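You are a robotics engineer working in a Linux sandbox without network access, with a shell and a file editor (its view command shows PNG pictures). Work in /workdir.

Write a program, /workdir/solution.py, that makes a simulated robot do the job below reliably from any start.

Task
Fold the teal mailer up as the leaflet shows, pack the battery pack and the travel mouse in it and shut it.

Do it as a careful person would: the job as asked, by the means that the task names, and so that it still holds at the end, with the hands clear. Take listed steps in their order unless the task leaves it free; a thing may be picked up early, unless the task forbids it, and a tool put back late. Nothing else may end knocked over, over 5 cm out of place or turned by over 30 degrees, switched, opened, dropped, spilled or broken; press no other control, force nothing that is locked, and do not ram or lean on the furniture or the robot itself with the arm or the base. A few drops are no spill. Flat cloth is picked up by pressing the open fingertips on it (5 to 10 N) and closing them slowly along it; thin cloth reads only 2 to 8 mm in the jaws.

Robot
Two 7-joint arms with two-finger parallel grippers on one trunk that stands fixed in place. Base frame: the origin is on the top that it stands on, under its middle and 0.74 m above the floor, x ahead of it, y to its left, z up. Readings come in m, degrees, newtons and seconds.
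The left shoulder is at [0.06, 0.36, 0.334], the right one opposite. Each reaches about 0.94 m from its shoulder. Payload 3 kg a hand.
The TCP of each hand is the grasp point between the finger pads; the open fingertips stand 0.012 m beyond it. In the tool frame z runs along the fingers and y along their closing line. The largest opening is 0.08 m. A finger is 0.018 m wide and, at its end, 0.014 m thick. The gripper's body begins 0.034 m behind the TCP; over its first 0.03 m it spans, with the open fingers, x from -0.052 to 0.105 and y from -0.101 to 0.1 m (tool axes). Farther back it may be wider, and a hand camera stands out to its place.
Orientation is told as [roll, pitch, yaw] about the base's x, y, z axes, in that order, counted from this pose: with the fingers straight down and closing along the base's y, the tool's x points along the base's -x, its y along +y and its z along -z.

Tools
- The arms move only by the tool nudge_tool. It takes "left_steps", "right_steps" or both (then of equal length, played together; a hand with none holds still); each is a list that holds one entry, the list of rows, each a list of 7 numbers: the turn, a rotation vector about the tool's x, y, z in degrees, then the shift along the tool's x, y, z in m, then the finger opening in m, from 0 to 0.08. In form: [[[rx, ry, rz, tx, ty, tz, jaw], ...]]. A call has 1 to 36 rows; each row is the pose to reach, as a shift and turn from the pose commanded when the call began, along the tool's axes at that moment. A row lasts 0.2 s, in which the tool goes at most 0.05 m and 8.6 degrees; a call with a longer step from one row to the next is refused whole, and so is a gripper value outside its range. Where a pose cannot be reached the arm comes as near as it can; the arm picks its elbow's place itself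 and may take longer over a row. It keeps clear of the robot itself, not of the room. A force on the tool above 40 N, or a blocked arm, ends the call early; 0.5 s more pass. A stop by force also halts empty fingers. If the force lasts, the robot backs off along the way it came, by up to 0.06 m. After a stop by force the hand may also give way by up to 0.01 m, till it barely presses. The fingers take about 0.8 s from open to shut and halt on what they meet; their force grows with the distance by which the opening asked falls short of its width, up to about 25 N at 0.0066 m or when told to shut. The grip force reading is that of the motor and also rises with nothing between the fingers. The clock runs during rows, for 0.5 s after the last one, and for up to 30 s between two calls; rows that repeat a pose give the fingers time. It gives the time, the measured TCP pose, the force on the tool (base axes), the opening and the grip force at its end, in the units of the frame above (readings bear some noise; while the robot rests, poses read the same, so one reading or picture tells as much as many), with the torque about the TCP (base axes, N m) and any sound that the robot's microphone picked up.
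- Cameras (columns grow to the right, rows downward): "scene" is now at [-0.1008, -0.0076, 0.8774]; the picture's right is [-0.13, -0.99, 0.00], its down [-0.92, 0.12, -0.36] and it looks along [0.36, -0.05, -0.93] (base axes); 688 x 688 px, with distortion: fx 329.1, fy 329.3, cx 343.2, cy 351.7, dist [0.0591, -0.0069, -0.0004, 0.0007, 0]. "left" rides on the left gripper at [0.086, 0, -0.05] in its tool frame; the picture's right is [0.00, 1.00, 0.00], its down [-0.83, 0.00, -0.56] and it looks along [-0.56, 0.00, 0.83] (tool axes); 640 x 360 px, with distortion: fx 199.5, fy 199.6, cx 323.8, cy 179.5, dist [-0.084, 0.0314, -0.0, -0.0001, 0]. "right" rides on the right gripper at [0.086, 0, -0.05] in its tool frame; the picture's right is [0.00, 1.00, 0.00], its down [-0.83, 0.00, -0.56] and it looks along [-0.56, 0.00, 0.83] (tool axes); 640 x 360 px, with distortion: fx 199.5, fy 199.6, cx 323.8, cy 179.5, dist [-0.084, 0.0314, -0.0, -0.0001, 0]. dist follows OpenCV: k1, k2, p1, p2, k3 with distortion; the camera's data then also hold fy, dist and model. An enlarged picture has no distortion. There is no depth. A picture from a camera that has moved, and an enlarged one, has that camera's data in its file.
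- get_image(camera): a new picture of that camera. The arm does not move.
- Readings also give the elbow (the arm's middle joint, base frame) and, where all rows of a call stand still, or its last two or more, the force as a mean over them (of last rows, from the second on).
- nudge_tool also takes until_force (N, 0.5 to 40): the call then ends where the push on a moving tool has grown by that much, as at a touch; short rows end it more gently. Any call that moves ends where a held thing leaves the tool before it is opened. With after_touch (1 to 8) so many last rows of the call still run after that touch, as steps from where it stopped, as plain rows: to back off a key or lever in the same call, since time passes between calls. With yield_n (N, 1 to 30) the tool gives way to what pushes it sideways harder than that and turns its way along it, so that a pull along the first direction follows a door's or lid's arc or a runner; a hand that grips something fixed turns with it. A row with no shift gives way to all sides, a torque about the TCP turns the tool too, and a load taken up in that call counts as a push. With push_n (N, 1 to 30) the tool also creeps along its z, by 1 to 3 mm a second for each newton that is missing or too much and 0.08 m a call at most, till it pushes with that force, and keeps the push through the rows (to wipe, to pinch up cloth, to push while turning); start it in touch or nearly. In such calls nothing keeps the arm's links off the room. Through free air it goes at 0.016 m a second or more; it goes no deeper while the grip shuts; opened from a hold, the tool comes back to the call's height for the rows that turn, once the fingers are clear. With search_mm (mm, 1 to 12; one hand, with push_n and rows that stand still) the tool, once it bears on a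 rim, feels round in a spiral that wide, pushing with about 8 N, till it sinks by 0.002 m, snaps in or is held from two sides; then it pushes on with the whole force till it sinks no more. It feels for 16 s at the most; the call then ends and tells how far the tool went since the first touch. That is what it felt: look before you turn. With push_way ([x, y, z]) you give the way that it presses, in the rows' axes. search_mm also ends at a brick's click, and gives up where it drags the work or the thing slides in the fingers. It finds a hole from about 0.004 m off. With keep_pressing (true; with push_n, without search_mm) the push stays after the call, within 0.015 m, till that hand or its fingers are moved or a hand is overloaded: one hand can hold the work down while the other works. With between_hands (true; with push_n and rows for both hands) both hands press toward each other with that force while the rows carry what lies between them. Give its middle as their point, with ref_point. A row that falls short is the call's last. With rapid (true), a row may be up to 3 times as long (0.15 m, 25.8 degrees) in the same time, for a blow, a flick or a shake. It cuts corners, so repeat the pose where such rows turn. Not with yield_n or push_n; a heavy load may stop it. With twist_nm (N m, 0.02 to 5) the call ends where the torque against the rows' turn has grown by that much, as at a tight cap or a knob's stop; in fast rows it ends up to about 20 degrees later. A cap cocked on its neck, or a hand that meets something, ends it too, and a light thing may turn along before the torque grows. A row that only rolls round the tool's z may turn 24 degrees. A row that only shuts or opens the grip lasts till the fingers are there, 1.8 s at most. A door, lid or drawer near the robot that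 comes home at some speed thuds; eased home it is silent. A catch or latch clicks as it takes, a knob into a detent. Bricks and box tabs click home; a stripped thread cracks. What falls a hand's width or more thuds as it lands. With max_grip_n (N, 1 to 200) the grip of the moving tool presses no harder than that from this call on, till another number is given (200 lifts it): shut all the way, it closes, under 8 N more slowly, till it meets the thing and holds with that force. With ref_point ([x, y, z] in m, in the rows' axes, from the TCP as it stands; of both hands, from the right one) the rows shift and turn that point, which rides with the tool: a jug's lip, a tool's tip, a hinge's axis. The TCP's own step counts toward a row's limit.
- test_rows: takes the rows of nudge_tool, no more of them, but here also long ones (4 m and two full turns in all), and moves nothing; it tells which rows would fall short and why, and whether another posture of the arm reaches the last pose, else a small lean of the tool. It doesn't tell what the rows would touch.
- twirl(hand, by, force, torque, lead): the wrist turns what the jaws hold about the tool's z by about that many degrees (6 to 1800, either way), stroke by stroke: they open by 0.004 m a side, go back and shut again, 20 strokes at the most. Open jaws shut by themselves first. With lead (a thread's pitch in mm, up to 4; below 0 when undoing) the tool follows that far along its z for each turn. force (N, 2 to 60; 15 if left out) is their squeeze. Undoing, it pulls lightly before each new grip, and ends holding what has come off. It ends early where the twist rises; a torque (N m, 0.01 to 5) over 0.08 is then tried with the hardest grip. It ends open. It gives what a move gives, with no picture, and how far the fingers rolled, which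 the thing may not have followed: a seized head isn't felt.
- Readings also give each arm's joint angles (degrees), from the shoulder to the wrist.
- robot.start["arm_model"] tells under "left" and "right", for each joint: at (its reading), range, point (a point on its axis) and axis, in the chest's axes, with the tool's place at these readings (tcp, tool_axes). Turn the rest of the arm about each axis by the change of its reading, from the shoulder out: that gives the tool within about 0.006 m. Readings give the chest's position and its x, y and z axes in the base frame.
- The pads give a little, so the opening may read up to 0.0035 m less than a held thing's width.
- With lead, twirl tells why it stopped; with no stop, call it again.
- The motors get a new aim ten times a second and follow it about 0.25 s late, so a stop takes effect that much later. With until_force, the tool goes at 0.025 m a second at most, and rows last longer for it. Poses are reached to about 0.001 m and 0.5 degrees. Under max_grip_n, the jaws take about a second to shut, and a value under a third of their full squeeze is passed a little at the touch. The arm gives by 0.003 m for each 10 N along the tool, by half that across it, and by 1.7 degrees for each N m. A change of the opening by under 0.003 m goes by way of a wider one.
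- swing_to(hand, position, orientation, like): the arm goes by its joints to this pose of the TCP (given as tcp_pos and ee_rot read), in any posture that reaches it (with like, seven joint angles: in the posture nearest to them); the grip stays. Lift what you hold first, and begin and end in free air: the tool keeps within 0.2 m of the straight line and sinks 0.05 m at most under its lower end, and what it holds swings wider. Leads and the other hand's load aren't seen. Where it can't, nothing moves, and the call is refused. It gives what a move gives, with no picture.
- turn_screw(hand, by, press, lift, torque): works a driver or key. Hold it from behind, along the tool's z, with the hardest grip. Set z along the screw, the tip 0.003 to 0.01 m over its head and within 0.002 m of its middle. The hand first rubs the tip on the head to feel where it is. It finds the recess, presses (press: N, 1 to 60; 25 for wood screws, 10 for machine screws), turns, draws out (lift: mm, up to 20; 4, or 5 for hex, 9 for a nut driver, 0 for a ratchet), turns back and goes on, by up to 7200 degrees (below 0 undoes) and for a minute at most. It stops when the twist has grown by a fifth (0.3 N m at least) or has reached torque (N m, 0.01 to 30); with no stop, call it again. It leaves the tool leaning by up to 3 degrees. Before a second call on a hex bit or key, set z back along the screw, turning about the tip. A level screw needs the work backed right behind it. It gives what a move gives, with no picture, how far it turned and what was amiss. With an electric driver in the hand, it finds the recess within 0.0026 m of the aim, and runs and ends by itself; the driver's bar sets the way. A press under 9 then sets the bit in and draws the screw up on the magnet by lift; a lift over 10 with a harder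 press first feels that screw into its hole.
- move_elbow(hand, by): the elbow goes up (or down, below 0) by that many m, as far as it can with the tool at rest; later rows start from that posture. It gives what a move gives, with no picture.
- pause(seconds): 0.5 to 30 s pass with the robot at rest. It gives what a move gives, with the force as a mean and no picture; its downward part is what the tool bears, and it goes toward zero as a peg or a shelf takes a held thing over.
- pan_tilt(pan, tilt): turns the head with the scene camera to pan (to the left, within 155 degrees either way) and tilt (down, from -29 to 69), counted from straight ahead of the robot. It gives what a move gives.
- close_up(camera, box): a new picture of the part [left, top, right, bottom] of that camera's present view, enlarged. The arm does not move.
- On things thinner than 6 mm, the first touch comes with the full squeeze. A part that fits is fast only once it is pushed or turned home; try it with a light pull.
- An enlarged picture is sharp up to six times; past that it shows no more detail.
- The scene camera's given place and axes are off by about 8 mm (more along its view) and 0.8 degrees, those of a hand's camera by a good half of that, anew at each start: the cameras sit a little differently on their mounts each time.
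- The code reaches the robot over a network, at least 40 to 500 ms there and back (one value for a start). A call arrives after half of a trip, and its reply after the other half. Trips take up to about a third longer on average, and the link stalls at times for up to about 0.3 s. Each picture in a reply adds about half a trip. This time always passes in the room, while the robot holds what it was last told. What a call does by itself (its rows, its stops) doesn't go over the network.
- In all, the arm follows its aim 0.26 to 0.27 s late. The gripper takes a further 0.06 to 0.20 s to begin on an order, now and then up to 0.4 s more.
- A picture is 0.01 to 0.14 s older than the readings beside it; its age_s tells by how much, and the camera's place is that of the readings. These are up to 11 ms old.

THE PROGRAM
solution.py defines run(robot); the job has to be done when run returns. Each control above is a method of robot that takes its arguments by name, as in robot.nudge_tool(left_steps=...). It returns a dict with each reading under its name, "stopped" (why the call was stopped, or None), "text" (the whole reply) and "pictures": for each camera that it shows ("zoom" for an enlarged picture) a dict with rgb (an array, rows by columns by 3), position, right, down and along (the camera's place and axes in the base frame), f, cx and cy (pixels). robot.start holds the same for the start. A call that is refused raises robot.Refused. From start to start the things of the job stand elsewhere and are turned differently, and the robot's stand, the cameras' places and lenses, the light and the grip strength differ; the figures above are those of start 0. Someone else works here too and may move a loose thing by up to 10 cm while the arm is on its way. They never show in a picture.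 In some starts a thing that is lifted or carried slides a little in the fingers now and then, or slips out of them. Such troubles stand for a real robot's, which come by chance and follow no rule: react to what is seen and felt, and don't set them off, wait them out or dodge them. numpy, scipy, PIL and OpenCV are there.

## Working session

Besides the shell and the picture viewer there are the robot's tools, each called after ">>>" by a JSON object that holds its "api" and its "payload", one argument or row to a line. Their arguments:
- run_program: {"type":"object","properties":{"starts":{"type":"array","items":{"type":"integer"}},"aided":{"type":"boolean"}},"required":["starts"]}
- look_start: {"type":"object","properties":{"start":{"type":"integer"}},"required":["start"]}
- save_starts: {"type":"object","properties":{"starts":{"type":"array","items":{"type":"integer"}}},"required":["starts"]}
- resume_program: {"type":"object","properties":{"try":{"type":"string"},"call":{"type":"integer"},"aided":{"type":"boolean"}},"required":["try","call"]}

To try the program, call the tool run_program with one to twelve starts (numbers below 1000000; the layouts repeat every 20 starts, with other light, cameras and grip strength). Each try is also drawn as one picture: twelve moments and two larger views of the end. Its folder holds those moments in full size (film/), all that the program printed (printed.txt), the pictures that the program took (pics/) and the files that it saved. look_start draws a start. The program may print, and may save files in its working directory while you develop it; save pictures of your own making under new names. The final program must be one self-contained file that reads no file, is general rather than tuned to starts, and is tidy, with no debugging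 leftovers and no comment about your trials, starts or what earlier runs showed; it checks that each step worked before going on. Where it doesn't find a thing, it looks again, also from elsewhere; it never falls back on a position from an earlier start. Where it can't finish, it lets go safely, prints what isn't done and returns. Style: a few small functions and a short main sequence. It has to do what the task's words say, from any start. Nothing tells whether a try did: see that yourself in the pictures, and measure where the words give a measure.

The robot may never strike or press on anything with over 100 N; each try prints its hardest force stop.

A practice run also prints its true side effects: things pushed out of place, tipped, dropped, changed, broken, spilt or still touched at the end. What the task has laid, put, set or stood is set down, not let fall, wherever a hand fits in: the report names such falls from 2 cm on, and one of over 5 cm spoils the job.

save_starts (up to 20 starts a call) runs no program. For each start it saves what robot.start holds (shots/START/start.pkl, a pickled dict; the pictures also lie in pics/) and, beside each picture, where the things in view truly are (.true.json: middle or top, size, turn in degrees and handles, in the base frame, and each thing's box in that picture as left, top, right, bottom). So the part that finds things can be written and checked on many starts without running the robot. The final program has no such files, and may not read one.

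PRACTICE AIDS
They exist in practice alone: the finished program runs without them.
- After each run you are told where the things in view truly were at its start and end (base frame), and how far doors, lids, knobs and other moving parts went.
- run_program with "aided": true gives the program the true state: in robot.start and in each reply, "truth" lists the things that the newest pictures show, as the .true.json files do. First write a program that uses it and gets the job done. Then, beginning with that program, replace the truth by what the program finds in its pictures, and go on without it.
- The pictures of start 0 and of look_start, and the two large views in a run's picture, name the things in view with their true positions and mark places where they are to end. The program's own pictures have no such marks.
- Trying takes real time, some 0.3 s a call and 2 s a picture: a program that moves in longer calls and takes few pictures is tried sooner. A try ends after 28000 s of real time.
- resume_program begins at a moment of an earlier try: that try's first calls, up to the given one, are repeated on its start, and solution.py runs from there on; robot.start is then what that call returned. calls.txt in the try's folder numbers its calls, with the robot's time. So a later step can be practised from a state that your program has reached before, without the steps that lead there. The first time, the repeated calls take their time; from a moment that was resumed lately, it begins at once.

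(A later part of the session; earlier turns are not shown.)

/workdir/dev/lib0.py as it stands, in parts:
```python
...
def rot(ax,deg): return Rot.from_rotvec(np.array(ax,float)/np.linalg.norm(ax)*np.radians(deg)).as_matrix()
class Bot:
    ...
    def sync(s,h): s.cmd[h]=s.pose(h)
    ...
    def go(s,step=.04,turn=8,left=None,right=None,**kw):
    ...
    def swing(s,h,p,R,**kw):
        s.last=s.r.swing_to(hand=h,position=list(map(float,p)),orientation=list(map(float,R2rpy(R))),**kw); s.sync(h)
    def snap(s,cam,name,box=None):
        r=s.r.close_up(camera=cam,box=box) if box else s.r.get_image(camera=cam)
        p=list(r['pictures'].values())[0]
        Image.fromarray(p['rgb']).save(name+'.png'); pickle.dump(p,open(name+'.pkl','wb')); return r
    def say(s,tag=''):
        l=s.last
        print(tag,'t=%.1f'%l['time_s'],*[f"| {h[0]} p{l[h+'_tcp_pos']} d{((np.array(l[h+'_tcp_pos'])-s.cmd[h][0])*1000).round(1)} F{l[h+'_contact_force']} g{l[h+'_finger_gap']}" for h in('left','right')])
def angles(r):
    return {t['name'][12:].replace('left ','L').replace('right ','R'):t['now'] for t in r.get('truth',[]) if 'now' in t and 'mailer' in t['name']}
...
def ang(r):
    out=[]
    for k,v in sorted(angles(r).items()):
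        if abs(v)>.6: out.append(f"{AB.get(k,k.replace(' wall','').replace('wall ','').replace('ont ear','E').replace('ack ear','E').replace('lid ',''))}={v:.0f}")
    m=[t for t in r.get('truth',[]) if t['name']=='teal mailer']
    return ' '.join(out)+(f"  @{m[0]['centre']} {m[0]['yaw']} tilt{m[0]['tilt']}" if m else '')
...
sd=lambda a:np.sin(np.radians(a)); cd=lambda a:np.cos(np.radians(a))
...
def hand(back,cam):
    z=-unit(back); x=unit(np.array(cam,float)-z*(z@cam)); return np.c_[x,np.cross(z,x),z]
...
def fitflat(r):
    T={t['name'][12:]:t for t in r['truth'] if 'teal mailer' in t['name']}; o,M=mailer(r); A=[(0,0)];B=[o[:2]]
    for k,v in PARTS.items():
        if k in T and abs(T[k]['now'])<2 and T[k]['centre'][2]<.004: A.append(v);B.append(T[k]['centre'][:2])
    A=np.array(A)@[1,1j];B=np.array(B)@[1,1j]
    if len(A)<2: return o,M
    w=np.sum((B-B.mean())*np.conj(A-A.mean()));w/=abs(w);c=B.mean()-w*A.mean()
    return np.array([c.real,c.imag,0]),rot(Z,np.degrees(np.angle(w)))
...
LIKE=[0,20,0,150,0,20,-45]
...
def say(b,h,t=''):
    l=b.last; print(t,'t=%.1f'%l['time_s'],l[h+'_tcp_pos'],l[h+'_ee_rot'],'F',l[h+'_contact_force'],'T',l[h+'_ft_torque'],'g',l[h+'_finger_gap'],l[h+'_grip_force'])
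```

>>> {"api": "run_program", "payload": {
  "starts": [0,7,10,12,17],
  "aided": true
}}

```text
start 0: the program ran to its end; ended at 27 s after 14 calls; force stops 0; side effects: mailer is still touched; picture: runs/021_start0/film.png
truly, at the start (base frame, m): teal mailer middle [0.306, -0.037, 0.002], turned 110.0 degrees; battery pack middle [0.272, 0.32, 0.008], turned -108.0 degrees; teal mailer inside top [0.302, -0.038, 0.003], turned 110.0 degrees; travel mouse middle [0.305, -0.38, 0.013], turned 96.0 degrees; teal mailer right front ear middle [0.346, 0.095, 0.002], turned to -0.0 degrees (shut 90.0, open 0.0); teal mailer front wall middle [0.384, -0.009, 0.002], turned to 0.0 degrees (shut 90.0, open 0.0); teal mailer left inner wall middle [0.369, -0.212, 0.002], turned to 0.0 degrees (shut 90.0, open 0.0); teal mailer right wall top middle [0.254, 0.107, 0.002], turned to 0.0 degrees (shut 90.0, open 0.0); teal mailer right inner wall middle [0.243, 0.138, 0.002], turned to 0.0 degrees (shut 90.0, open 0.0); teal mailer right outer wall middle [0.265, 0.076, 0.002], turned to -0.0 degrees (shut 90.0, open 0.0); teal mailer left wall top middle [0.358, -0.181, 0.002], turned to 0.0 degrees (shut 90.0, open 0.0); teal mailer left front ear middle [0.421, -0.114, 0.002], turned to -0.0 degrees (shut 90.0, open 0.0); teal mailer left outer wall middle [0.347, -0.15, 0.002], turned to -0.0 degrees (shut 90.0, open 0.0)
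truly, at the end (base frame, m): teal mailer middle [0.306, -0.038, 0.002], turned 109.0 degrees; battery pack middle [0.272, 0.32, 0.008], turned -108.0 degrees; teal mailer inside top [0.302, -0.039, 0.003], turned 109.0 degrees; travel mouse middle [0.305, -0.38, 0.013], turned 96.0 degrees; teal mailer front wall middle [0.384, -0.011, 0.002], turned to 0.4 degrees (shut 90.0, open 0.0); teal mailer right outer wall middle [0.266, 0.076, 0.002], turned to 0.0 degrees (shut 90.0, open 0.0); teal mailer left front ear middle [0.42, -0.116, 0.002], turned to -0.0 degrees (shut 90.0, open 0.0); teal mailer back wall middle [0.227, -0.065, 0.002], turned to 0.0 degrees (shut 90.0, open 0.0); teal mailer right front ear middle [0.347, 0.094, 0.002], turned to 0.0 degrees (shut 90.0, open 0.0); teal mailer right back ear middle [0.192, 0.041, 0.002], turned to 0.0 degrees (shut 90.0, open 0.0); teal mailer right wall top middle [0.256, 0.107, 0.002], turned to -0.0 degrees (shut 90.0, open 0.0); teal mailer left outer wall middle [0.345, -0.152, 0.002], turned to 0.0 degrees (shut 90.0, open 0.0); teal mailer right inner wall middle [0.245, 0.138, 0.002], turned to -0.0 degrees (shut 90.0, open 0.0); teal mailer left wall top middle [0.356, -0.183, 0.002], turned to -0.0 degrees (shut 90.0, open 0.0); teal mailer left back ear middle [0.264, -0.17, 0.002], turned to 0.0 degrees (shut 90.0, open 0.0); teal mailer lid middle [0.149, -0.092, 0.002], turned to -0.0 degrees (shut 90.0, open 0.0)
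truly, parts that move: teal mailer right front ear turns from 90 (shut) to 0 (open) degrees: -0 at the start, -0 to -0 on the way, 0 at the end; teal mailer front wall turns from 90 (shut) to 0 (open) degrees: 0 at the start, 0 to 0.4 on the way, 0.4 at the end; teal mailer left inner wall turns from 90 (shut) to 0 (open) degrees: 0 at the start, 0 to 0 on the way, 0 at the end; teal mailer right wall top turns from 90 (shut) to 0 (open) degrees: 0 at the start, 0 to 0 on the way, -0 at the end; teal mailer right inner wall turns from 90 (shut) to 0 (open) degrees: 0 at the start, 0 to 0 on the way, -0 at the end; teal mailer right outer wall turns from 90 (shut) to 0 (open) degrees: -0 at the start, -0 to -0 on the way, 0 at the end; teal mailer left wall top turns from 90 (shut) to 0 (open) degrees: 0 at the start, 0 to 0 on the way, -0 at the end; teal mailer left front ear turns from 90 (shut) to 0 (open) degrees: -0 at the start, -0 to -0 on the way, -0 at the end
V 0
STOP  row 4 (left hand): the force on the tool changed by as much as was asked; the c
STOP  row 8 (right hand): the force on the tool changed by as much as was asked; the 
table t=12.7 [0.4433, -0.0345, 0.0123] [0.0, 0.1, -160.1] F [-0.7, 0.6, 0.3] T [-0.01, 0.0, 0.0] g 0.0 19.4
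hold t=14.6 [0.2947, -0.0047, 0.0172] [-19.4, -10.0, 23.6] F [-2.5, 3.0, 14.7] T [0.15, 0.15, -0.02] g 0.0001 20.1
hover t=14.6 [0.4432, -0.0361, 0.0134] [0.0, 0.1, -160.1] F [0.6, -0.5, -0.3] T [-0.01, -0.02, -0.01] g 0.0 19.3
STOP  row 7 (right hand): the force on the tool changed by as much as was asked; the 
edge t=16.8 [0.4388, -0.0381, 0.0123] [0.0, 0.1, -160.1] F [-0.7, -0.1, 0.2] T [-0.01, 0.02, 0.0] g 0.0 19.6
hold t=16.8 [0.2949, -0.0047, 0.0191] [-19.4, -10.0, 23.6] F [-1.7, -0.4, 4.9] T [-0.01, 0.06, 0.01] g 0.0001 20.0
edge at 0.06154316880199973
push t=18.6 [0.4358, -0.0376, 0.0136] [0.0, 0.1, -160.1] F [2.4, -0.1, -0.8] T [0.02, -0.01, 0.0] g 0.0 19.8
hold t=18.6 [0.2947, -0.0047, 0.0191] [-19.5, -10.0, 23.6] F [-1.1, -0.7, 6.7] T [-0.01, 0.06, 0.02] g 0.0001 19.3
(0, 10) t=20.3 [0.4332, -0.0384, 0.0224] [0.0, 0.1, -160.1] F [-0.2, -0.2, 0.1] T [0.0, 0.0, 0.01] g 0.0 20.1
  @[0.306, -0.038, 0.002] 109.0 tilt0
(10, 25) t=23.0 [0.4294, -0.039, 0.0362] [0.0, 0.1, -160.1] F [0.1, 1.1, -0.1] T [0.0, 0.01, 0.01] g 0.0 19.5
  @[0.306, -0.038, 0.002] 109.0 tilt0
(25, 50) t=26.6 [0.4167, -0.0434, 0.0552] [0.0, 0.1, -160.1] F [-0.6, -0.4, -0.2] T [0.0, 0.02, 0.0] g 0.0 19.5
  @[0.306, -0.038, 0.002] 109.0 tilt0

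start 7: the program ran to its end; ended at 28 s after 14 calls; force stops 1, the hardest at 40 N; side effects: mailer is still touched; picture: runs/021_start7/film.png
truly, at the start (base frame, m): teal mailer middle [0.274, 0.008, 0.002], turned 102.0 degrees; battery pack middle [0.344, 0.294, 0.008], turned 47.0 degrees; teal mailer inside top [0.27, 0.007, 0.003], turned 102.0 degrees; travel mouse middle [0.305, -0.38, 0.013], turned 96.0 degrees; teal mailer right front ear middle [0.33, 0.134, 0.002], turned to -0.0 degrees (shut 90.0, open 0.0); teal mailer front wall middle [0.355, 0.026, 0.002], turned to 0.0 degrees (shut 90.0, open 0.0); teal mailer left inner wall middle [0.314, -0.174, 0.002], turned to 0.0 degrees (shut 90.0, open 0.0); teal mailer left front ear middle [0.378, -0.083, 0.002], turned to -0.0 degrees (shut 90.0, open 0.0); teal mailer left wall top middle [0.307, -0.142, 0.002], turned to 0.0 degrees (shut 90.0, open 0.0); teal mailer left outer wall middle [0.3, -0.11, 0.002], turned to -0.0 degrees (shut 90.0, open 0.0); teal mailer right outer wall middle [0.248, 0.125, 0.002], turned to -0.0 degrees (shut 90.0, open 0.0); teal mailer right wall top middle [0.241, 0.157, 0.002], turned to 0.0 degrees (shut 90.0, open 0.0); teal mailer right inner wall middle [0.234, 0.189, 0.002], turned to 0.0 degrees (shut 90.0, open 0.0); teal mailer left back ear middle [0.217, -0.118, 0.002], turned to 0.0 degrees (shut 90.0, open 0.0)
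truly, at the end (base frame, m): teal mailer middle [0.272, 0.006, 0.002], turned 101.0 degrees; teal mailer inside top [0.268, 0.005, 0.003], turned 101.0 degrees; travel mouse middle [0.305, -0.38, 0.013], turned 96.0 degrees; teal mailer front wall middle [0.353, 0.022, 0.002], turned to 0.8 degrees (shut 90.0, open 0.0); teal mailer left front ear middle [0.373, -0.088, 0.002], turned to 0.0 degrees (shut 90.0, open 0.0); teal mailer right outer wall middle [0.249, 0.124, 0.002], turned to 0.0 degrees (shut 90.0, open 0.0); teal mailer back wall middle [0.19, -0.01, 0.002], turned to 0.0 degrees (shut 90.0, open 0.0); teal mailer right front ear middle [0.332, 0.131, 0.002], turned to 0.0 degrees (shut 90.0, open 0.0); teal mailer right back ear middle [0.17, 0.1, 0.002], turned to 0.0 degrees (shut 90.0, open 0.0); teal mailer right wall top middle [0.243, 0.157, 0.002], turned to -0.0 degrees (shut 90.0, open 0.0); teal mailer left outer wall middle [0.294, -0.112, 0.002], turned to 0.0 degrees (shut 90.0, open 0.0); teal mailer right inner wall middle [0.237, 0.188, 0.002], turned to -0.0 degrees (shut 90.0, open 0.0); teal mailer left wall top middle [0.301, -0.145, 0.002], turned to -0.0 degrees (shut 90.0, open 0.0); teal mailer left back ear middle [0.212, -0.119, 0.002], turned to 0.0 degrees (shut 90.0, open 0.0); teal mailer lid middle [0.109, -0.025, 0.002], turned to 0.0 degrees (shut 90.0, open 0.0); teal mailer right lid wing middle [0.09, 0.074, 0.002], turned to 0.0 degrees (shut 90.0, open 0.0)
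truly, parts that move: teal mailer right front ear turns from 90 (shut) to 0 (open) degrees: -0 at the start, -0 to -0 on the way, 0 at the end; teal mailer front wall turns from 90 (shut) to 0 (open) degrees: 0 at the start, 0 to 0.9 on the way, 0.8 at the end; teal mailer left inner wall turns from 90 (shut) to 0 (open) degrees: 0 at the start, 0 to 0 on the way, 0 at the end; teal mailer left front ear turns from 90 (shut) to 0 (open) degrees: -0 at the start, -0 to -0 on the way, 0 at the end; teal mailer left wall top turns from 90 (shut) to 0 (open) degrees: 0 at the start, 0 to 0 on the way, -0 at the end; teal mailer left outer wall turns from 90 (shut) to 0 (open) degrees: -0 at the start, -0 to -0 on the way, 0 at the end; teal mailer right outer wall turns from 90 (shut) to 0 (open) degrees: -0 at the start, -0 to -0 on the way, 0 at the end; teal mailer right wall top turns from 90 (shut) to 0 (open) degrees: 0 at the start, 0 to 0 on the way, -0 at the end
V 1
STOP  row 6 (right hand): the force on the tool changed by as much as was asked; the 
table t=14.6 [0.4117, -0.0098, 0.0122] [0.0, 0.0, -168.2] F [0.6, -0.5, 0.3] T [-0.02, 0.0, -0.04] g 0.0001 18.2
hold t=16.1 [0.2682, 0.0398, 0.0184] [-18.7, -10.1, 15.9] F [-0.8, 2.8, 8.6] T [0.12, 0.06, 0.03] g 0.0002 19.6
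hover t=16.1 [0.4112, -0.0081, 0.0125] [0.0, 0.0, -167.7] F [-0.2, 0.5, -0.2] T [-0.01, 0.0, -0.07] g 0.0001 18.6
STOP  row 12 (right hand): the force on the tool changed by as much as was asked; the
edge t=19.2 [0.4016, -0.01, 0.0134] [0.0, 0.0, -167.7] F [-0.1, 0.0, 0.5] T [-0.01, -0.01, -0.02] g 0.0001 17.7
hold t=19.2 [0.2676, 0.0395, 0.0194] [-18.8, -10.1, 15.9] F [-0.2, -0.3, 2.9] T [0.02, 0.03, -0.02] g 0.0002 19.5
edge at 0.057810625601041006
push t=20.9 [0.3996, -0.0113, 0.0125] [0.0, 0.1, -167.7] F [3.2, -0.4, 0.2] T [-0.03, -0.01, -0.02] g 0.0001 18.0
hold t=20.9 [0.2671, 0.0396, 0.0193] [-18.8, -10.0, 15.9] F [-2.2, 0.4, 2.9] T [0.02, 0.06, 0.0] g 0.0002 18.9
(0, 10) t=22.4 [0.4005, -0.0096, 0.018] [0.0, -19.7, -167.3] F [0.4, -0.1, -0.1] T [-0.02, -0.02, -0.01] g 0.0001 18.4
F=1  @[0.272, 0.006, 0.002] 101.0 tilt0
(10, 25) t=24.8 [0.3994, -0.012, 0.0302] [-0.1, -25.2, -167.2] F [0.0, -0.8, -0.5] T [0.0, -0.02, 0.01] g 0.0001 18.3
F=1  @[0.272, 0.006, 0.002] 101.0 tilt0
(25, 50) t=28.0 [0.3847, -0.0136, 0.0488] [-0.1, -25.2, -167.2] F [-0.2, -0.2, 0.0] T [0.01, 0.05, -0.02] g 0.0001 18.3
F=1  @[0.272, 0.006, 0.002] 101.0 tilt0

start 10: the program ran to its end; ended at 17 s after 12 calls; force stops 3, the hardest at 40 N; side effects: none; picture: runs/021_start10/film.png
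truly, at the start (base frame, m): teal mailer middle [0.255, -0.092, 0.002], turned 103.0 degrees; battery pack middle [0.289, 0.181, 0.008], turned -7.0 degrees; teal mailer inside top [0.251, -0.093, 0.003], turned 103.0 degrees; travel mouse middle [0.305, -0.43, 0.013], turned 96.0 degrees; teal mailer left inner wall middle [0.296, -0.273, 0.002], turned to 0.0 degrees (shut 90.0, open 0.0); teal mailer left wall top middle [0.289, -0.242, 0.002], turned to 0.0 degrees (shut 90.0, open 0.0); teal mailer left front ear middle [0.36, -0.182, 0.002], turned to -0.0 degrees (shut 90.0, open 0.0); teal mailer left outer wall middle [0.282, -0.21, 0.002], turned to -0.0 degrees (shut 90.0, open 0.0); teal mailer right front ear middle [0.309, 0.034, 0.002], turned to -0.0 degrees (shut 90.0, open 0.0); teal mailer front wall middle [0.336, -0.074, 0.002], turned to 0.0 degrees (shut 90.0, open 0.0); teal mailer left back ear middle [0.2, -0.219, 0.002], turned to 0.0 degrees (shut 90.0, open 0.0)
truly, at the end (base frame, m): teal mailer middle [0.262, -0.094, 0.002], turned 103.0 degrees; battery pack middle [0.289, 0.181, 0.008], turned -7.0 degrees; teal mailer inside top [0.258, -0.095, 0.003], turned 103.0 degrees; travel mouse middle [0.305, -0.43, 0.013], turned 96.0 degrees; teal mailer front wall middle [0.343, -0.076, 0.002], turned to 0.8 degrees (shut 90.0, open 0.0); teal mailer right front ear middle [0.318, 0.033, 0.002], turned to 0.0 degrees (shut 90.0, open 0.0); teal mailer right outer wall middle [0.236, 0.024, 0.002], turned to 0.0 degrees (shut 90.0, open 0.0); teal mailer back wall middle [0.18, -0.112, 0.002], turned to 0.0 degrees (shut 90.0, open 0.0); teal mailer right back ear middle [0.158, -0.003, 0.002], turned to 0.1 degrees (shut 90.0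, open 0.0); teal mailer right inner wall middle [0.222, 0.087, 0.002], turned to -0.0 degrees (shut 90.0, open 0.0); teal mailer left front ear middle [0.366, -0.184, 0.002], turned to 0.0 degrees (shut 90.0, open 0.0); teal mailer left outer wall middle [0.288, -0.211, 0.002], turned to 0.0 degrees (shut 90.0, open 0.0); teal mailer left wall top middle [0.295, -0.243, 0.002], turned to -0.0 degrees (shut 90.0, open 0.0); teal mailer left back ear middle [0.206, -0.22, 0.002], turned to 0.0 degrees (shut 90.0, open 0.0); teal mailer lid middle [0.1, -0.13, 0.002], turned to -0.0 degrees (shut 90.0, open 0.0); teal mailer right lid wing middle [0.078, -0.031, 0.002], turned to 0.0 degrees (shut 90.0, open 0.0)
truly, parts that move: teal mailer left inner wall turns from 90 (shut) to 0 (open) degrees: 0 at the start, 0 to 0 on the way, -0 at the end; teal mailer left wall top turns from 90 (shut) to 0 (open) degrees: 0 at the start, 0 to 0 on the way, -0 at the end; teal mailer left front ear turns from 90 (shut) to 0 (open) degrees: -0 at the start, -0 to -0 on the way, 0 at the end; teal mailer left outer wall turns from 90 (shut) to 0 (open) degrees: -0 at the start, -0 to 0.1 on the way, 0 at the end; teal mailer right front ear turns from 90 (shut) to 0 (open) degrees: -0 at the start, -0 to -0 on the way, 0 at the end; teal mailer front wall turns from 90 (shut) to 0 (open) degrees: 0 at the start, 0 to 0.8 on the way, 0.8 at the end; teal mailer left back ear turns from 90 (shut) to 0 (open) degrees: 0 at the start, 0 to 0 on the way, 0 at the end; teal mailer right outer wall turns from 90 (shut) to 0 (open) degrees: -0 at the start, -0 to 0.2 on the way, 0 at the end
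V 2
down t=8.5 [0.3152, -0.0381, 0.0139] [-1.5, 0.3, -77.6] F [-2.4, 8.5, 25.2] T [-0.18, 0.91, -0.27] g 0.0802 0.1
STOP  row 1 (left hand): F at 40 N (the readings
closed t=9.7 [0.3152, -0.0378, 0.0141] [-1.8, 0.1, -77.7] F [1.4, -0.5, 0.4] T [-0.04, 0.02, 0.01] g 0.0801 0.0
STOP  row 2 (left hand): F at 40 N (the readings
(0, 10) t=10.8 [0.3141, -0.0386, 0.0156] [-0.4, -0.2, -77.7] F [0.8, 0.5, 0.8] T [0.0, -0.01, -0.01] g 0.0742 0.0
F=1  @[0.249, -0.095, 0.001] 103.0 tilt0
STOP  row 3 (left hand): F at 40 N (the readings
(10, 25) t=12.9 [0.313, -0.0391, 0.0182] [3.5, -0.3, -77.5] F [0.7, -0.1, 2.1] T [-0.03, 0.07, 0.03] g 0.0679 0.0
F=1  @[0.25, -0.094, 0.002] 103.0 tilt0
(25, 45) t=16.3 [0.3026, -0.0417, 0.0273] [29.0, -0.1, -77.3] F [-0.7, -0.2, -0.5] T [-0.02, 0.02, 0.01] g 0.0 0.1
F=1  @[0.262, -0.094, 0.002] 103.0 tilt0

start 12: the program ran to its end; ended at 25 s after 14 calls; force stops 0; side effects: mailer is still touched; picture: runs/021_start12/film.png
truly, at the start (base frame, m): teal mailer middle [0.277, -0.026, 0.002], turned 120.0 degrees; battery pack middle [0.238, 0.323, 0.008], turned -106.0 degrees; teal mailer inside top [0.273, -0.028, 0.003], turned 120.0 degrees; travel mouse middle [0.305, -0.38, 0.013], turned 96.0 degrees; teal mailer left inner wall middle [0.369, -0.187, 0.002], turned to 0.0 degrees (shut 90.0, open 0.0); teal mailer left wall top middle [0.353, -0.159, 0.002], turned to 0.0 degrees (shut 90.0, open 0.0); teal mailer left front ear middle [0.403, -0.082, 0.002], turned to -0.0 degrees (shut 90.0, open 0.0); teal mailer left outer wall middle [0.337, -0.131, 0.002], turned to -0.0 degrees (shut 90.0, open 0.0); teal mailer left back ear middle [0.261, -0.163, 0.002], turned to 0.0 degrees (shut 90.0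, open 0.0)
truly, at the end (base frame, m): teal mailer middle [0.275, -0.028, 0.002], turned 118.0 degrees; battery pack middle [0.238, 0.323, 0.008], turned -106.0 degrees; teal mailer inside top [0.271, -0.03, 0.003], turned 118.0 degrees; travel mouse middle [0.305, -0.38, 0.013], turned 96.0 degrees; teal mailer front wall middle [0.348, 0.011, 0.002], turned to 0.2 degrees (shut 90.0, open 0.0); teal mailer right outer wall middle [0.218, 0.078, 0.002], turned to 0.0 degrees (shut 90.0, open 0.0); teal mailer left front ear middle [0.399, -0.088, 0.002], turned to 0.0 degrees (shut 90.0, open 0.0); teal mailer back wall middle [0.201, -0.067, 0.002], turned to 0.0 degrees (shut 90.0, open 0.0); teal mailer right front ear middle [0.295, 0.109, 0.002], turned to 0.0 degrees (shut 90.0, open 0.0); teal mailer right back ear middle [0.15, 0.032, 0.002], turned to 0.0 degrees (shut 90.0, open 0.0); teal mailer right wall top middle [0.203, 0.107, 0.002], turned to -0.0 degrees (shut 90.0, open 0.0); teal mailer left outer wall middle [0.331, -0.135, 0.002], turned to 0.0 degrees (shut 90.0, open 0.0); teal mailer right inner wall middle [0.188, 0.136, 0.002], turned to -0.0 degrees (shut 90.0, open 0.0); teal mailer left wall top middle [0.346, -0.164, 0.002], turned to 0.0 degrees (shut 90.0, open 0.0); teal mailer left back ear middle [0.254, -0.165, 0.002], turned to 0.0 degrees (shut 90.0, open 0.0); teal mailer lid middle [0.128, -0.105, 0.002], turned to -0.0 degrees (shut 90.0, open 0.0)
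truly, parts that move: teal mailer left inner wall turns from 90 (shut) to 0 (open) degrees: 0 at the start, 0 to 0 on the way, 0 at the end; teal mailer left wall top turns from 90 (shut) to 0 (open) degrees: 0 at the start, 0 to 0 on the way, 0 at the end; teal mailer left front ear turns from 90 (shut) to 0 (open) degrees: -0 at the start, -0 to -0 on the way, 0 at the end; teal mailer left outer wall turns from 90 (shut) to 0 (open) degrees: -0 at the start, -0 to -0 on the way, 0 at the end; teal mailer left back ear turns from 90 (shut) to 0 (open) degrees: 0 at the start, 0 to 0 on the way, 0 at the end; teal mailer right outer wall turns from 90 (shut) to 0 (open) degrees: -0 at the start, -0 to -0 on the way, 0 at the end; teal mailer front wall turns from 90 (shut) to 0 (open) degrees: 0 at the start, 0 to 6.8 on the way, 0.2 at the end; teal mailer back wall turns from 90 (shut) to 0 (open) degrees: -0 at the start, -0 to 0.2 on the way, 0 at the end
V 3
STOP  row 4 (left hand): the force on the tool changed by as much as was asked; the c
STOP  row 7 (right hand): the force on the tool changed by as much as was asked; the 
table t=11.8 [0.4114, -0.0029, 0.0124] [0.0, 0.0, -150.2] F [0.1, 0.0, 0.1] T [0.03, 0.01, -0.01] g 0.0 24.1
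hold t=13.4 [0.2588, 0.0042, 0.0173] [-19.5, -9.7, 33.3] F [-4.1, 2.5, 14.7] T [0.09, 0.17, -0.02] g 0.0002 30.5
hover t=13.4 [0.4105, -0.0013, 0.0124] [0.0, 0.0, -150.2] F [0.9, 0.4, 0.9] T [-0.04, 0.0, -0.03] g 0.0 24.0
STOP  row 10 (right hand): the force on the tool changed by as much as was asked; the
edge t=15.9 [0.4045, -0.0039, 0.0128] [0.0, 0.0, -150.2] F [0.8, 0.3, -0.4] T [0.0, 0.01, -0.02] g 0.0 23.9
hold t=15.9 [0.259, 0.0041, 0.0193] [-19.5, -9.8, 33.3] F [-0.5, 0.8, 5.5] T [0.05, 0.09, -0.01] g 0.0002 30.5
edge at 0.05866567115855458
push t=17.9 [0.4026, -0.0075, 0.0128] [0.0, 0.1, -150.2] F [3.5, 0.6, 0.0] T [0.0, -0.03, -0.03] g 0.0 23.8
hold t=17.9 [0.2579, 0.0035, 0.019] [-19.5, -9.8, 33.3] F [-3.1, -0.7, 5.5] T [0.0, 0.11, 0.01] g 0.0002 30.9
(0, 10) t=19.3 [0.4014, -0.0085, 0.0216] [0.0, 0.1, -150.2] F [2.4, 1.0, -1.5] T [-0.01, -0.09, -0.03] g 0.0 24.6
F=7  @[0.274, -0.028, 0.002] 118.0 tilt0
(10, 25) t=21.4 [0.3976, -0.0102, 0.0347] [0.0, 0.0, -150.2] F [0.0, -0.4, -0.6] T [-0.01, 0.01, 0.01] g 0.0 23.9
  @[0.275, -0.028, 0.002] 118.0 tilt0
(25, 50) t=24.4 [0.3856, -0.0161, 0.0526] [0.0, 0.0, -150.2] F [0.0, 0.3, 0.0] T [-0.02, -0.02, -0.02] g 0.0 24.0
  @[0.275, -0.028, 0.002] 118.0 tilt0

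start 17: the program ran to its end; ended at 26 s after 14 calls; force stops 1, the hardest at 40 N; side effects: mailer is still touched; picture: runs/021_start17/film.png
truly, at the start (base frame, m): teal mailer middle [0.305, -0.087, 0.002], turned 103.0 degrees; battery pack middle [0.339, 0.166, 0.008], turned 170.0 degrees; teal mailer inside top [0.301, -0.088, 0.003], turned 103.0 degrees; travel mouse middle [0.305, -0.48, 0.013], turned 96.0 degrees; teal mailer left inner wall middle [0.348, -0.268, 0.002], turned to 0.0 degrees (shut 90.0, open 0.0); teal mailer left wall top middle [0.34, -0.236, 0.002], turned to 0.0 degrees (shut 90.0, open 0.0); teal mailer left front ear middle [0.411, -0.176, 0.002], turned to -0.0 degrees (shut 90.0, open 0.0); teal mailer left outer wall middle [0.333, -0.204, 0.002], turned to -0.0 degrees (shut 90.0, open 0.0); teal mailer left back ear middle [0.251, -0.214, 0.002], turned to 0.0 degrees (shut 90.0, open 0.0); teal mailer front wall middle [0.386, -0.068, 0.002], turned to 0.0 degrees (shut 90.0, open 0.0); teal mailer right front ear middle [0.36, 0.04, 0.002], turned to -0.0 degrees (shut 90.0, open 0.0)
truly, at the end (base frame, m): teal mailer middle [0.304, -0.088, 0.002], turned 102.0 degrees; battery pack middle [0.339, 0.166, 0.008], turned 170.0 degrees; teal mailer inside top [0.3, -0.089, 0.003], turned 102.0 degrees; travel mouse middle [0.305, -0.48, 0.013], turned 96.0 degrees; teal mailer front wall middle [0.386, -0.07, 0.002], turned to 0.6 degrees (shut 90.0, open 0.0); teal mailer right outer wall middle [0.278, 0.03, 0.002], turned to 0.0 degrees (shut 90.0, open 0.0); teal mailer left front ear middle [0.409, -0.179, 0.002], turned to 0.0 degrees (shut 90.0, open 0.0); teal mailer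 back wall middle [0.223, -0.106, 0.002], turned to 0.0 degrees (shut 90.0, open 0.0); teal mailer right front ear middle [0.36, 0.038, 0.002], turned to 0.0 degrees (shut 90.0, open 0.0); teal mailer right back ear middle [0.2, 0.003, 0.002], turned to 0.0 degrees (shut 90.0, open 0.0); teal mailer right wall top middle [0.271, 0.062, 0.002], turned to -0.0 degrees (shut 90.0, open 0.0); teal mailer left outer wall middle [0.33, -0.206, 0.002], turned to 0.0 degrees (shut 90.0, open 0.0); teal mailer right inner wall middle [0.264, 0.093, 0.002], turned to -0.0 degrees (shut 90.0, open 0.0); teal mailer left wall top middle [0.337, -0.238, 0.002], turned to -0.0 degrees (shut 90.0, open 0.0); teal mailer left back ear middle [0.248, -0.214, 0.002], turned to 0.0 degrees (shut 90.0, open 0.0); teal mailer lid middle [0.143, -0.124, 0.002], turned to -0.0 degrees (shut 90.0, open 0.0)
truly, parts that move: teal mailer left inner wall turns from 90 (shut) to 0 (open) degrees: 0 at the start, 0 to 0 on the way, 0 at the end; teal mailer left wall top turns from 90 (shut) to 0 (open) degrees: 0 at the start, 0 to 0 on the way, -0 at the end; teal mailer left front ear turns from 90 (shut) to 0 (open) degrees: -0 at the start, -0 to -0 on the way, 0 at the end; teal mailer left outer wall turns from 90 (shut) to 0 (open) degrees: -0 at the start, -0 to -0 on the way, 0 at the end; teal mailer left back ear turns from 90 (shut) to 0 (open) degrees: 0 at the start, 0 to 0 on the way, 0 at the end; teal mailer front wall turns from 90 (shut) to 0 (open) degrees: 0 at the start, 0 to 0.6 on the way, 0.6 at the end; teal mailer right front ear turns from 90 (shut) to 0 (open) degrees: -0 at the start, -0 to -0 on the way, 0 at the end; teal mailer right outer wall turns from 90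 (shut) to 0 (open) degrees: -0 at the start, -0 to -0 on the way, 0 at the end
V 4
STOP  row 4 (left hand): the force on the tool changed by as much as was asked; the c
STOP  row 6 (right hand): the force on the tool changed by as much as was asked; the 
table t=13.9 [0.4433, -0.1003, 0.0124] [0.3, -0.1, -167.1] F [0.0, -0.1, -0.1] T [0.01, 0.01, -0.02] g 0.0 25.9
hold t=15.5 [0.2977, -0.0534, 0.0174] [-19.5, -9.8, 16.9] F [-2.4, 1.6, 13.8] T [0.18, 0.18, -0.01] g 0.0 28.4
hover t=15.5 [0.441, -0.1022, 0.0126] [-0.2, 0.2, -166.6] F [0.0, -0.3, -0.1] T [0.01, 0.02, 0.0] g 0.0 26.7
STOP  row 10 (right hand): the force on the tool changed by as much as was asked; the
edge t=18.1 [0.4345, -0.1038, 0.0131] [-0.1, 0.2, -166.6] F [-0.7, 0.8, 0.6] T [0.01, 0.0, -0.02] g 0.0 26.7
hold t=18.1 [0.2974, -0.0536, 0.0191] [-19.6, -9.8, 17.0] F [-0.6, 0.3, 5.0] T [0.04, 0.02, 0.0] g 0.0 29.1
edge at 0.059055457229894116
push t=19.6 [0.433, -0.1021, 0.0131] [0.3, 0.0, -166.7] F [3.4, -0.4, 1.1] T [0.01, -0.02, 0.04] g 0.0 26.0
hold t=19.6 [0.297, -0.0536, 0.0191] [-19.5, -9.8, 17.0] F [-0.7, 0.6, 6.2] T [0.05, 0.09, 0.0] g 0.0 28.2
(0, 10) t=21.0 [0.4316, -0.1021, 0.0219] [0.3, 0.0, -166.7] F [0.0, 0.7, 0.4] T [0.01, 0.01, -0.01] g 0.0 26.2
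  @[0.304, -0.088, 0.002] 103.0 tilt0
(10, 25) t=23.2 [0.4271, -0.1037, 0.0359] [0.3, 0.0, -166.7] F [-0.8, 0.4, -0.1] T [0.01, 0.0, -0.03] g 0.0 27.0
  @[0.304, -0.088, 0.002] 102.0 tilt0
(25, 50) t=26.2 [0.4137, -0.1063, 0.0553] [0.3, 0.0, -166.7] F [0.2, -0.1, -0.2] T [0.01, 0.03, -0.01] g 0.0 26.0
  @[0.304, -0.088, 0.002] 102.0 tilt0
```

```bash
cd /workdir; sed -i "s/print('STOP',s.last\['stopped'\]\[:90\].*/print('STOP',s.last['stopped'][10:60]) if 'as much as was asked' not in s.last['stopped'] else 0/" dev/lib0.py
cat > dev/e1.py <<'E'
def toe(pt,u,lean,side=0):
    R=hand(Z*cd(lean)+u*sd(lean),u); return pt-R[:,2]*.0123+R[:,0]*.009,R
def run(robot):
    b=Bot(robot); o,M=fitflat(robot.start); W=lambda *v:o+M@v
    u=-M[:,1]; L=.0583
    RH=hand(M@[.35,.2,1],M[:,1]); ph=W(.035,0,.003+.0123+.005)
    H=W(-.045,-.054,0)
    b.swing('left',ph+Z*.04,RH,like=LIKE); b.swing('right',*toe(H+u*(L+.008)+Z*.03,u,0),like=[0,20,0,150,0,20,100])
    b.go(left=[(ph+Z*.001,RH,0)],right=[(*toe(H+u*(L+.008)+Z*.005,u,0),0)],step=.008)
    b.go(left=[(None,None)]*8,push_n=28,push_way=list(RH.T@-Z),keep_pressing=True); say(b,'left','hold'); print(b.last['text'][:300])
    for P,lean in [(8,0),(13,0),(18,0),(13,25)]:
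        b.go(right=[toe(H+u*(L+.008)+Z*.005,u,0)],step=.01); b.sync('right')
        b.go(right=[toe(H+u*(L+.008)+Z*.0005,u,0),toe(H+u*(L+.001)+Z*.0005,u,0)],step=.0015); say(b,'right','edge')
        b.go(right=[(None,None)]*6,push_n=P,push_way=[-1,0,0]); say(b,'right','push'); b.sync('right')
        p0=b.cmd['right'][0]+u*-.009-Z*.0123; H0=p0-u*L
        def Q(f): return toe(H0+(u*cd(f)+Z*sd(f))*L+u*.001*sd(f),u,np.interp(f,[0,3,12,45],[0,0,lean,lean]))
        for ph in [(0,10),(10,30)]:
            R=b.cmd['right'][1]
            b.go(right=[Q(f) for f in np.arange(ph[0],ph[1]+.1,2.5)[1:]],push_n=P,push_way=list(R.T@-u)); say(b,'right',str((P,lean,ph))); r=b.snap('right','a%d'%ph[1]); print(ang(r))
            b.sync('right'); H0=H0+(b.cmd['right'][0]-Q(ph[1])[0])
            if angles(r)['front wall']<3: break
        say(b,'left','hold')
        if angles(r)['front wall']>20: break
        b.go(right=[toe(H+u*(L+.012)+Z*.02,u,0)],step=.01)
E
cat dev/lib0.py dev/e1.py > solution.py
```

```text
(no output)
```

>>> {"api": "run_program", "payload": {
  "starts": [0],
  "aided": true
}}

```text
start 0: the program ran to its end; ended at 48 s after 27 calls; force stops 0; side effects: mailer is still touched; mailer front is still touched; picture: runs/022_start0/film.png
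truly, at the start (base frame, m): teal mailer middle [0.306, -0.037, 0.002], turned 110.0 degrees; battery pack middle [0.272, 0.32, 0.008], turned -108.0 degrees; teal mailer inside top [0.302, -0.038, 0.003], turned 110.0 degrees; travel mouse middle [0.305, -0.38, 0.013], turned 96.0 degrees; teal mailer right front ear middle [0.346, 0.095, 0.002], turned to -0.0 degrees (shut 90.0, open 0.0); teal mailer front wall middle [0.384, -0.009, 0.002], turned to 0.0 degrees (shut 90.0, open 0.0); teal mailer left inner wall middle [0.369, -0.212, 0.002], turned to 0.0 degrees (shut 90.0, open 0.0); teal mailer right wall top middle [0.254, 0.107, 0.002], turned to 0.0 degrees (shut 90.0, open 0.0); teal mailer right inner wall middle [0.243, 0.138, 0.002], turned to 0.0 degrees (shut 90.0, open 0.0); teal mailer right outer wall middle [0.265, 0.076, 0.002], turned to -0.0 degrees (shut 90.0, open 0.0); teal mailer left wall top middle [0.358, -0.181, 0.002], turned to 0.0 degrees (shut 90.0, open 0.0); teal mailer left front ear middle [0.421, -0.114, 0.002], turned to -0.0 degrees (shut 90.0, open 0.0); teal mailer left outer wall middle [0.347, -0.15, 0.002], turned to -0.0 degrees (shut 90.0, open 0.0)
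truly, at the end (base frame, m): teal mailer middle [0.292, -0.039, 0.002], turned 101.0 degrees; battery pack middle [0.272, 0.32, 0.008], turned -108.0 degrees; teal mailer inside top [0.288, -0.04, 0.003], turned 101.0 degrees; travel mouse middle [0.305, -0.38, 0.013], turned 96.0 degrees; teal mailer front wall middle [0.369, -0.024, 0.017], turned to 31.9 degrees (shut 90.0, open 0.0); teal mailer right outer wall middle [0.269, 0.079, 0.002], turned to 0.3 degrees (shut 90.0, open 0.0); teal mailer left front ear middle [0.39, -0.133, 0.016], turned to 0.0 degrees (shut 90.0, open 0.0); teal mailer back wall middle [0.21, -0.056, 0.002], turned to 0.0 degrees (shut 90.0, open 0.0); teal mailer right front ear middle [0.347, 0.085, 0.016], turned to 0.0 degrees (shut 90.0, open 0.0); teal mailer right back ear middle [0.19, 0.054, 0.002], turned to 0.1 degrees (shut 90.0, open 0.0); teal mailer right wall top middle [0.262, 0.111, 0.002], turned to -0.0 degrees (shut 90.0, open 0.0); teal mailer left outer wall middle [0.315, -0.158, 0.002], turned to 0.0 degrees (shut 90.0, open 0.0); teal mailer right inner wall middle [0.256, 0.143, 0.002], turned to -0.0 degrees (shut 90.0, open 0.0); teal mailer left wall top middle [0.322, -0.19, 0.002], turned to 0.0 degrees (shut 90.0, open 0.0); teal mailer left back ear middle [0.233, -0.164, 0.002], turned to 0.0 degrees (shut 90.0, open 0.0); teal mailer lid middle [0.13, -0.072, 0.002], turned to -0.0 degrees (shut 90.0, open 0.0)
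truly, parts that move: teal mailer right front ear turns from 90 (shut) to 0 (open) degrees: -0 at the start, -0 to -0 on the way, 0 at the end; teal mailer front wall turns from 90 (shut) to 0 (open) degrees: 0 at the start, 0 to 31.9 on the way, 31.9 at the end; teal mailer left inner wall turns from 90 (shut) to 0 (open) degrees: 0 at the start, 0 to 0 on the way, 0 at the end; teal mailer right wall top turns from 90 (shut) to 0 (open) degrees: 0 at the start, 0 to 0 on the way, -0 at the end; teal mailer right inner wall turns from 90 (shut) to 0 (open) degrees: 0 at the start, 0 to 0 on the way, -0 at the end; teal mailer right outer wall turns from 90 (shut) to 0 (open) degrees: -0 at the start, -0 to 0.3 on the way, 0.3 at the end; teal mailer left wall top turns from 90 (shut) to 0 (open) degrees: 0 at the start, 0 to 0 on the way, 0 at the end; teal mailer left front ear turns from 90 (shut) to 0 (open) degrees: -0 at the start, -0 to -0 on the way, 0 at the end
hold t=11.0 [0.2941, -0.0044, 0.0173] [-19.6, -9.9, 23.5] F [-3.6, 1.6, 27.5] T [0.15, 0.27, -0.03] g 0.0001 19.2
time_s: 11.0
left_tcp_pos: [0.2941, -0.0044, 0.0173]
left_ee_rot: [-19.6, -9.9, 23.5]
left_contact_force: [-3.6, 1.6, 27.5]
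left_mean force: [-2.8, 1.05, 22.59]
left_still pressing with: 28
left_ft_torque: [0.15, 0.27, -0.03]
left_finger_gap: 0.0001
left_grip_force: 19.2
left_joint angles: [41.6, 34
edge t=14.7 [0.4362, -0.0381, 0.0128] [0.1, 0.1, -160.3] F [-0.5, -0.4, -0.1] T [-0.01, 0.02, -0.01] g 0.0 19.6
push t=16.7 [0.4348, -0.0397, 0.013] [0.1, 0.4, -160.4] F [6.3, 1.8, 0.1] T [0.04, -0.06, -0.03] g 0.0 20.3
(8, 0, (0, 10)) t=18.4 [0.4337, -0.04, 0.0224] [0.0, 0.3, -160.0] F [7.4, 0.4, -0.8] T [-0.03, -0.11, -0.01] g 0.0 19.4
F=9  @[0.305, -0.037, 0.002] 109.0 tilt0
(8, 0, (10, 30)) t=21.4 [0.4154, -0.0453, 0.0418] [-0.2, -0.6, -160.0] F [-0.6, 0.1, 0.9] T [0.0, 0.02, -0.02] g 0.0 19.5
  @[0.305, -0.038, 0.002] 108.0 tilt0
hold t=21.4 [0.2941, -0.0044, 0.0173] [-19.6, -9.9, 23.5] F [-3.0, 1.2, 27.0] T [0.18, 0.32, 0.04] g 0.0001 19.5
edge t=27.4 [0.4379, -0.0382, 0.0139] [0.1, -0.2, -160.1] F [0.6, 1.0, 0.4] T [-0.02, -0.02, 0.02] g 0.0 19.9
push t=29.4 [0.4313, -0.0434, 0.0144] [0.3, 0.5, -160.5] F [10.5, 0.5, 0.8] T [0.01, -0.11, -0.03] g 0.0 19.5
(13, 0, (0, 10)) t=31.1 [0.4293, -0.045, 0.0238] [0.1, 0.0, -160.3] F [11.1, -1.5, -1.1] T [-0.05, -0.17, -0.03] g 0.0 19.9
F=9  @[0.302, -0.039, 0.002] 106.0 tilt0
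(13, 0, (10, 30)) t=34.2 [0.4012, -0.0522, 0.0428] [-0.6, -0.2, -159.8] F [0.4, 0.0, 0.0] T [0.01, 0.0, -0.01] g 0.0 19.5
  @[0.301, -0.039, 0.002] 106.0 tilt0
hold t=34.2 [0.2941, -0.0044, 0.0173] [-19.6, -9.9, 23.5] F [-2.6, 1.4, 27.6] T [0.17, 0.29, 0.04] g 0.0001 19.8
edge t=40.8 [0.4361, -0.0371, 0.0129] [0.1, -0.2, -160.2] F [-0.4, -0.5, 0.1] T [0.0, -0.05, 0.0] g 0.0 19.4
push t=42.8 [0.4238, -0.0451, 0.0142] [0.3, 0.5, -160.7] F [13.2, -0.8, 0.1] T [-0.03, -0.18, -0.06] g 0.0 20.0
(18, 0, (0, 10)) t=44.4 [0.42, -0.0474, 0.0234] [0.2, 0.2, -160.1] F [14.8, -3.7, -0.7] T [-0.04, -0.18, -0.05] g 0.0 18.9
F=10  @[0.295, -0.039, 0.002] 102.0 tilt0
(18, 0, (10, 30)) t=47.5 [0.4098, -0.0507, 0.0445] [0.0, -0.1, -159.9] F [13.6, -2.0, 2.6] T [-0.03, -0.11, -0.07] g 0.0 19.7
F=32  @[0.292, -0.039, 0.002] 101.0 tilt0
hold t=47.5 [0.2943, -0.0045, 0.0173] [-19.6, -9.9, 23.5] F [-3.5, 1.2, 26.7] T [0.17, 0.3, -0.02] g 0.0001 19.6
```

```bash
cd /workdir
cat > dev/e1.py <<'E'
def at(pt,R,f): return pt-R@np.array(f),R
def run(robot):
    b=Bot(robot); o,M=fitflat(robot.start); W=lambda *v:o+M@v
    u=-M[:,1]; L=.0583; ex=M[:,0]
    RH=hand(M@[.36,.2,1],M[:,1]); fH=[.009,.014*np.sign(RH[:,1]@ex),.0123]
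    H=W(-.03,-.054,0); toe=[-.009,0,.0123]
    RW=lambda lean,roll:hand(Z+u*np.tan(np.radians(lean))-ex*np.tan(np.radians(roll)),u) if 0 else rot(np.cross(Z,u),lean)@rot(np.cross(Z,-ex),roll)@hand(Z,u)
    b.swing('left',*at(W(-.03,.046,.04),RH,fH),like=LIKE); b.swing('right',*at(H+u*(L+.008)+Z*.03,RW(0,0),toe),like=[0,20,0,150,0,20,100])
    b.go(left=[(*at(W(-.03,.046,.005),RH,fH),0)],right=[(*at(H+u*(L+.008)+Z*.005,RW(0,0),toe),0)],step=.008)
    b.go(left=[(None,None)]*8,push_n=28,push_way=list(RH.T@-Z),keep_pressing=True); say(b,'left','hold')
    for P in [7,10,13]:
        b.go(right=[at(H+u*(L+.006)+Z*.005,RW(0,0),toe)],step=.01); b.sync('right')
        b.go(right=[at(H+u*(L+.006)+Z*.0003,RW(0,0),toe),at(H+u*(L+.001),RW(0,0),toe)],step=.0012); say(b,'right','edge')
        b.go(right=[(None,None)]*6,push_n=P,push_way=[-1,0,0]); say(b,'right','push'); b.sync('right')
        p0=b.cmd['right'][0]+u*-.009-Z*.0123; H0=p0-u*L
        def Q(f): return at(H0+(u*cd(f)+Z*sd(f))*L+u*.001*sd(f),RW(np.interp(f,[8,20],[0,12]),np.interp(f,[4,9],[0,16])),toe)
        for ph in [[2,4,5,6,7,8,9],[11,13,15,17,20,23,26,29,32,35]]:
            R=b.cmd['right'][1]
            b.go(right=[Q(f) for f in ph],push_n=P,push_way=list(R.T@-u)); say(b,'right',str((P,ph[-1]))); r=b.snap('right','a%d'%ph[-1]); print(ang(r))
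            b.sync('right'); H0=H0+(b.cmd['right'][0]-Q(ph[-1])[0])
            if angles(r)['front wall']<3: break
        if angles(r)['front wall']>20: break
        b.go(right=[at(H+u*(L+.012)+Z*.02,RW(0,0),toe)],step=.01)
    print((H0-H)@M)
    def Q(f): return at(H+(u*cd(f)+Z*sd(f))*np.interp(f,[35,60,90],[L-.001,L-.002,.046])+Z*.0015+(u*sd(f)-Z*cd(f))*.0015,RW(12,16),toe)
    for ph in [(40,70),(75,100)]:
        b.go(right=[Q(f) for f in range(ph[0],ph[1]+1,5)]); say(b,'right',str(ph)); print(ang(b.snap('right','a%d'%ph[-1])))
    b.go(right=[Q(f) for f in range(90,20,-10)]); print(ang(b.snap('right','e')))
E
cat dev/lib0.py dev/e1.py > solution.py
```

```text
(no output)
```

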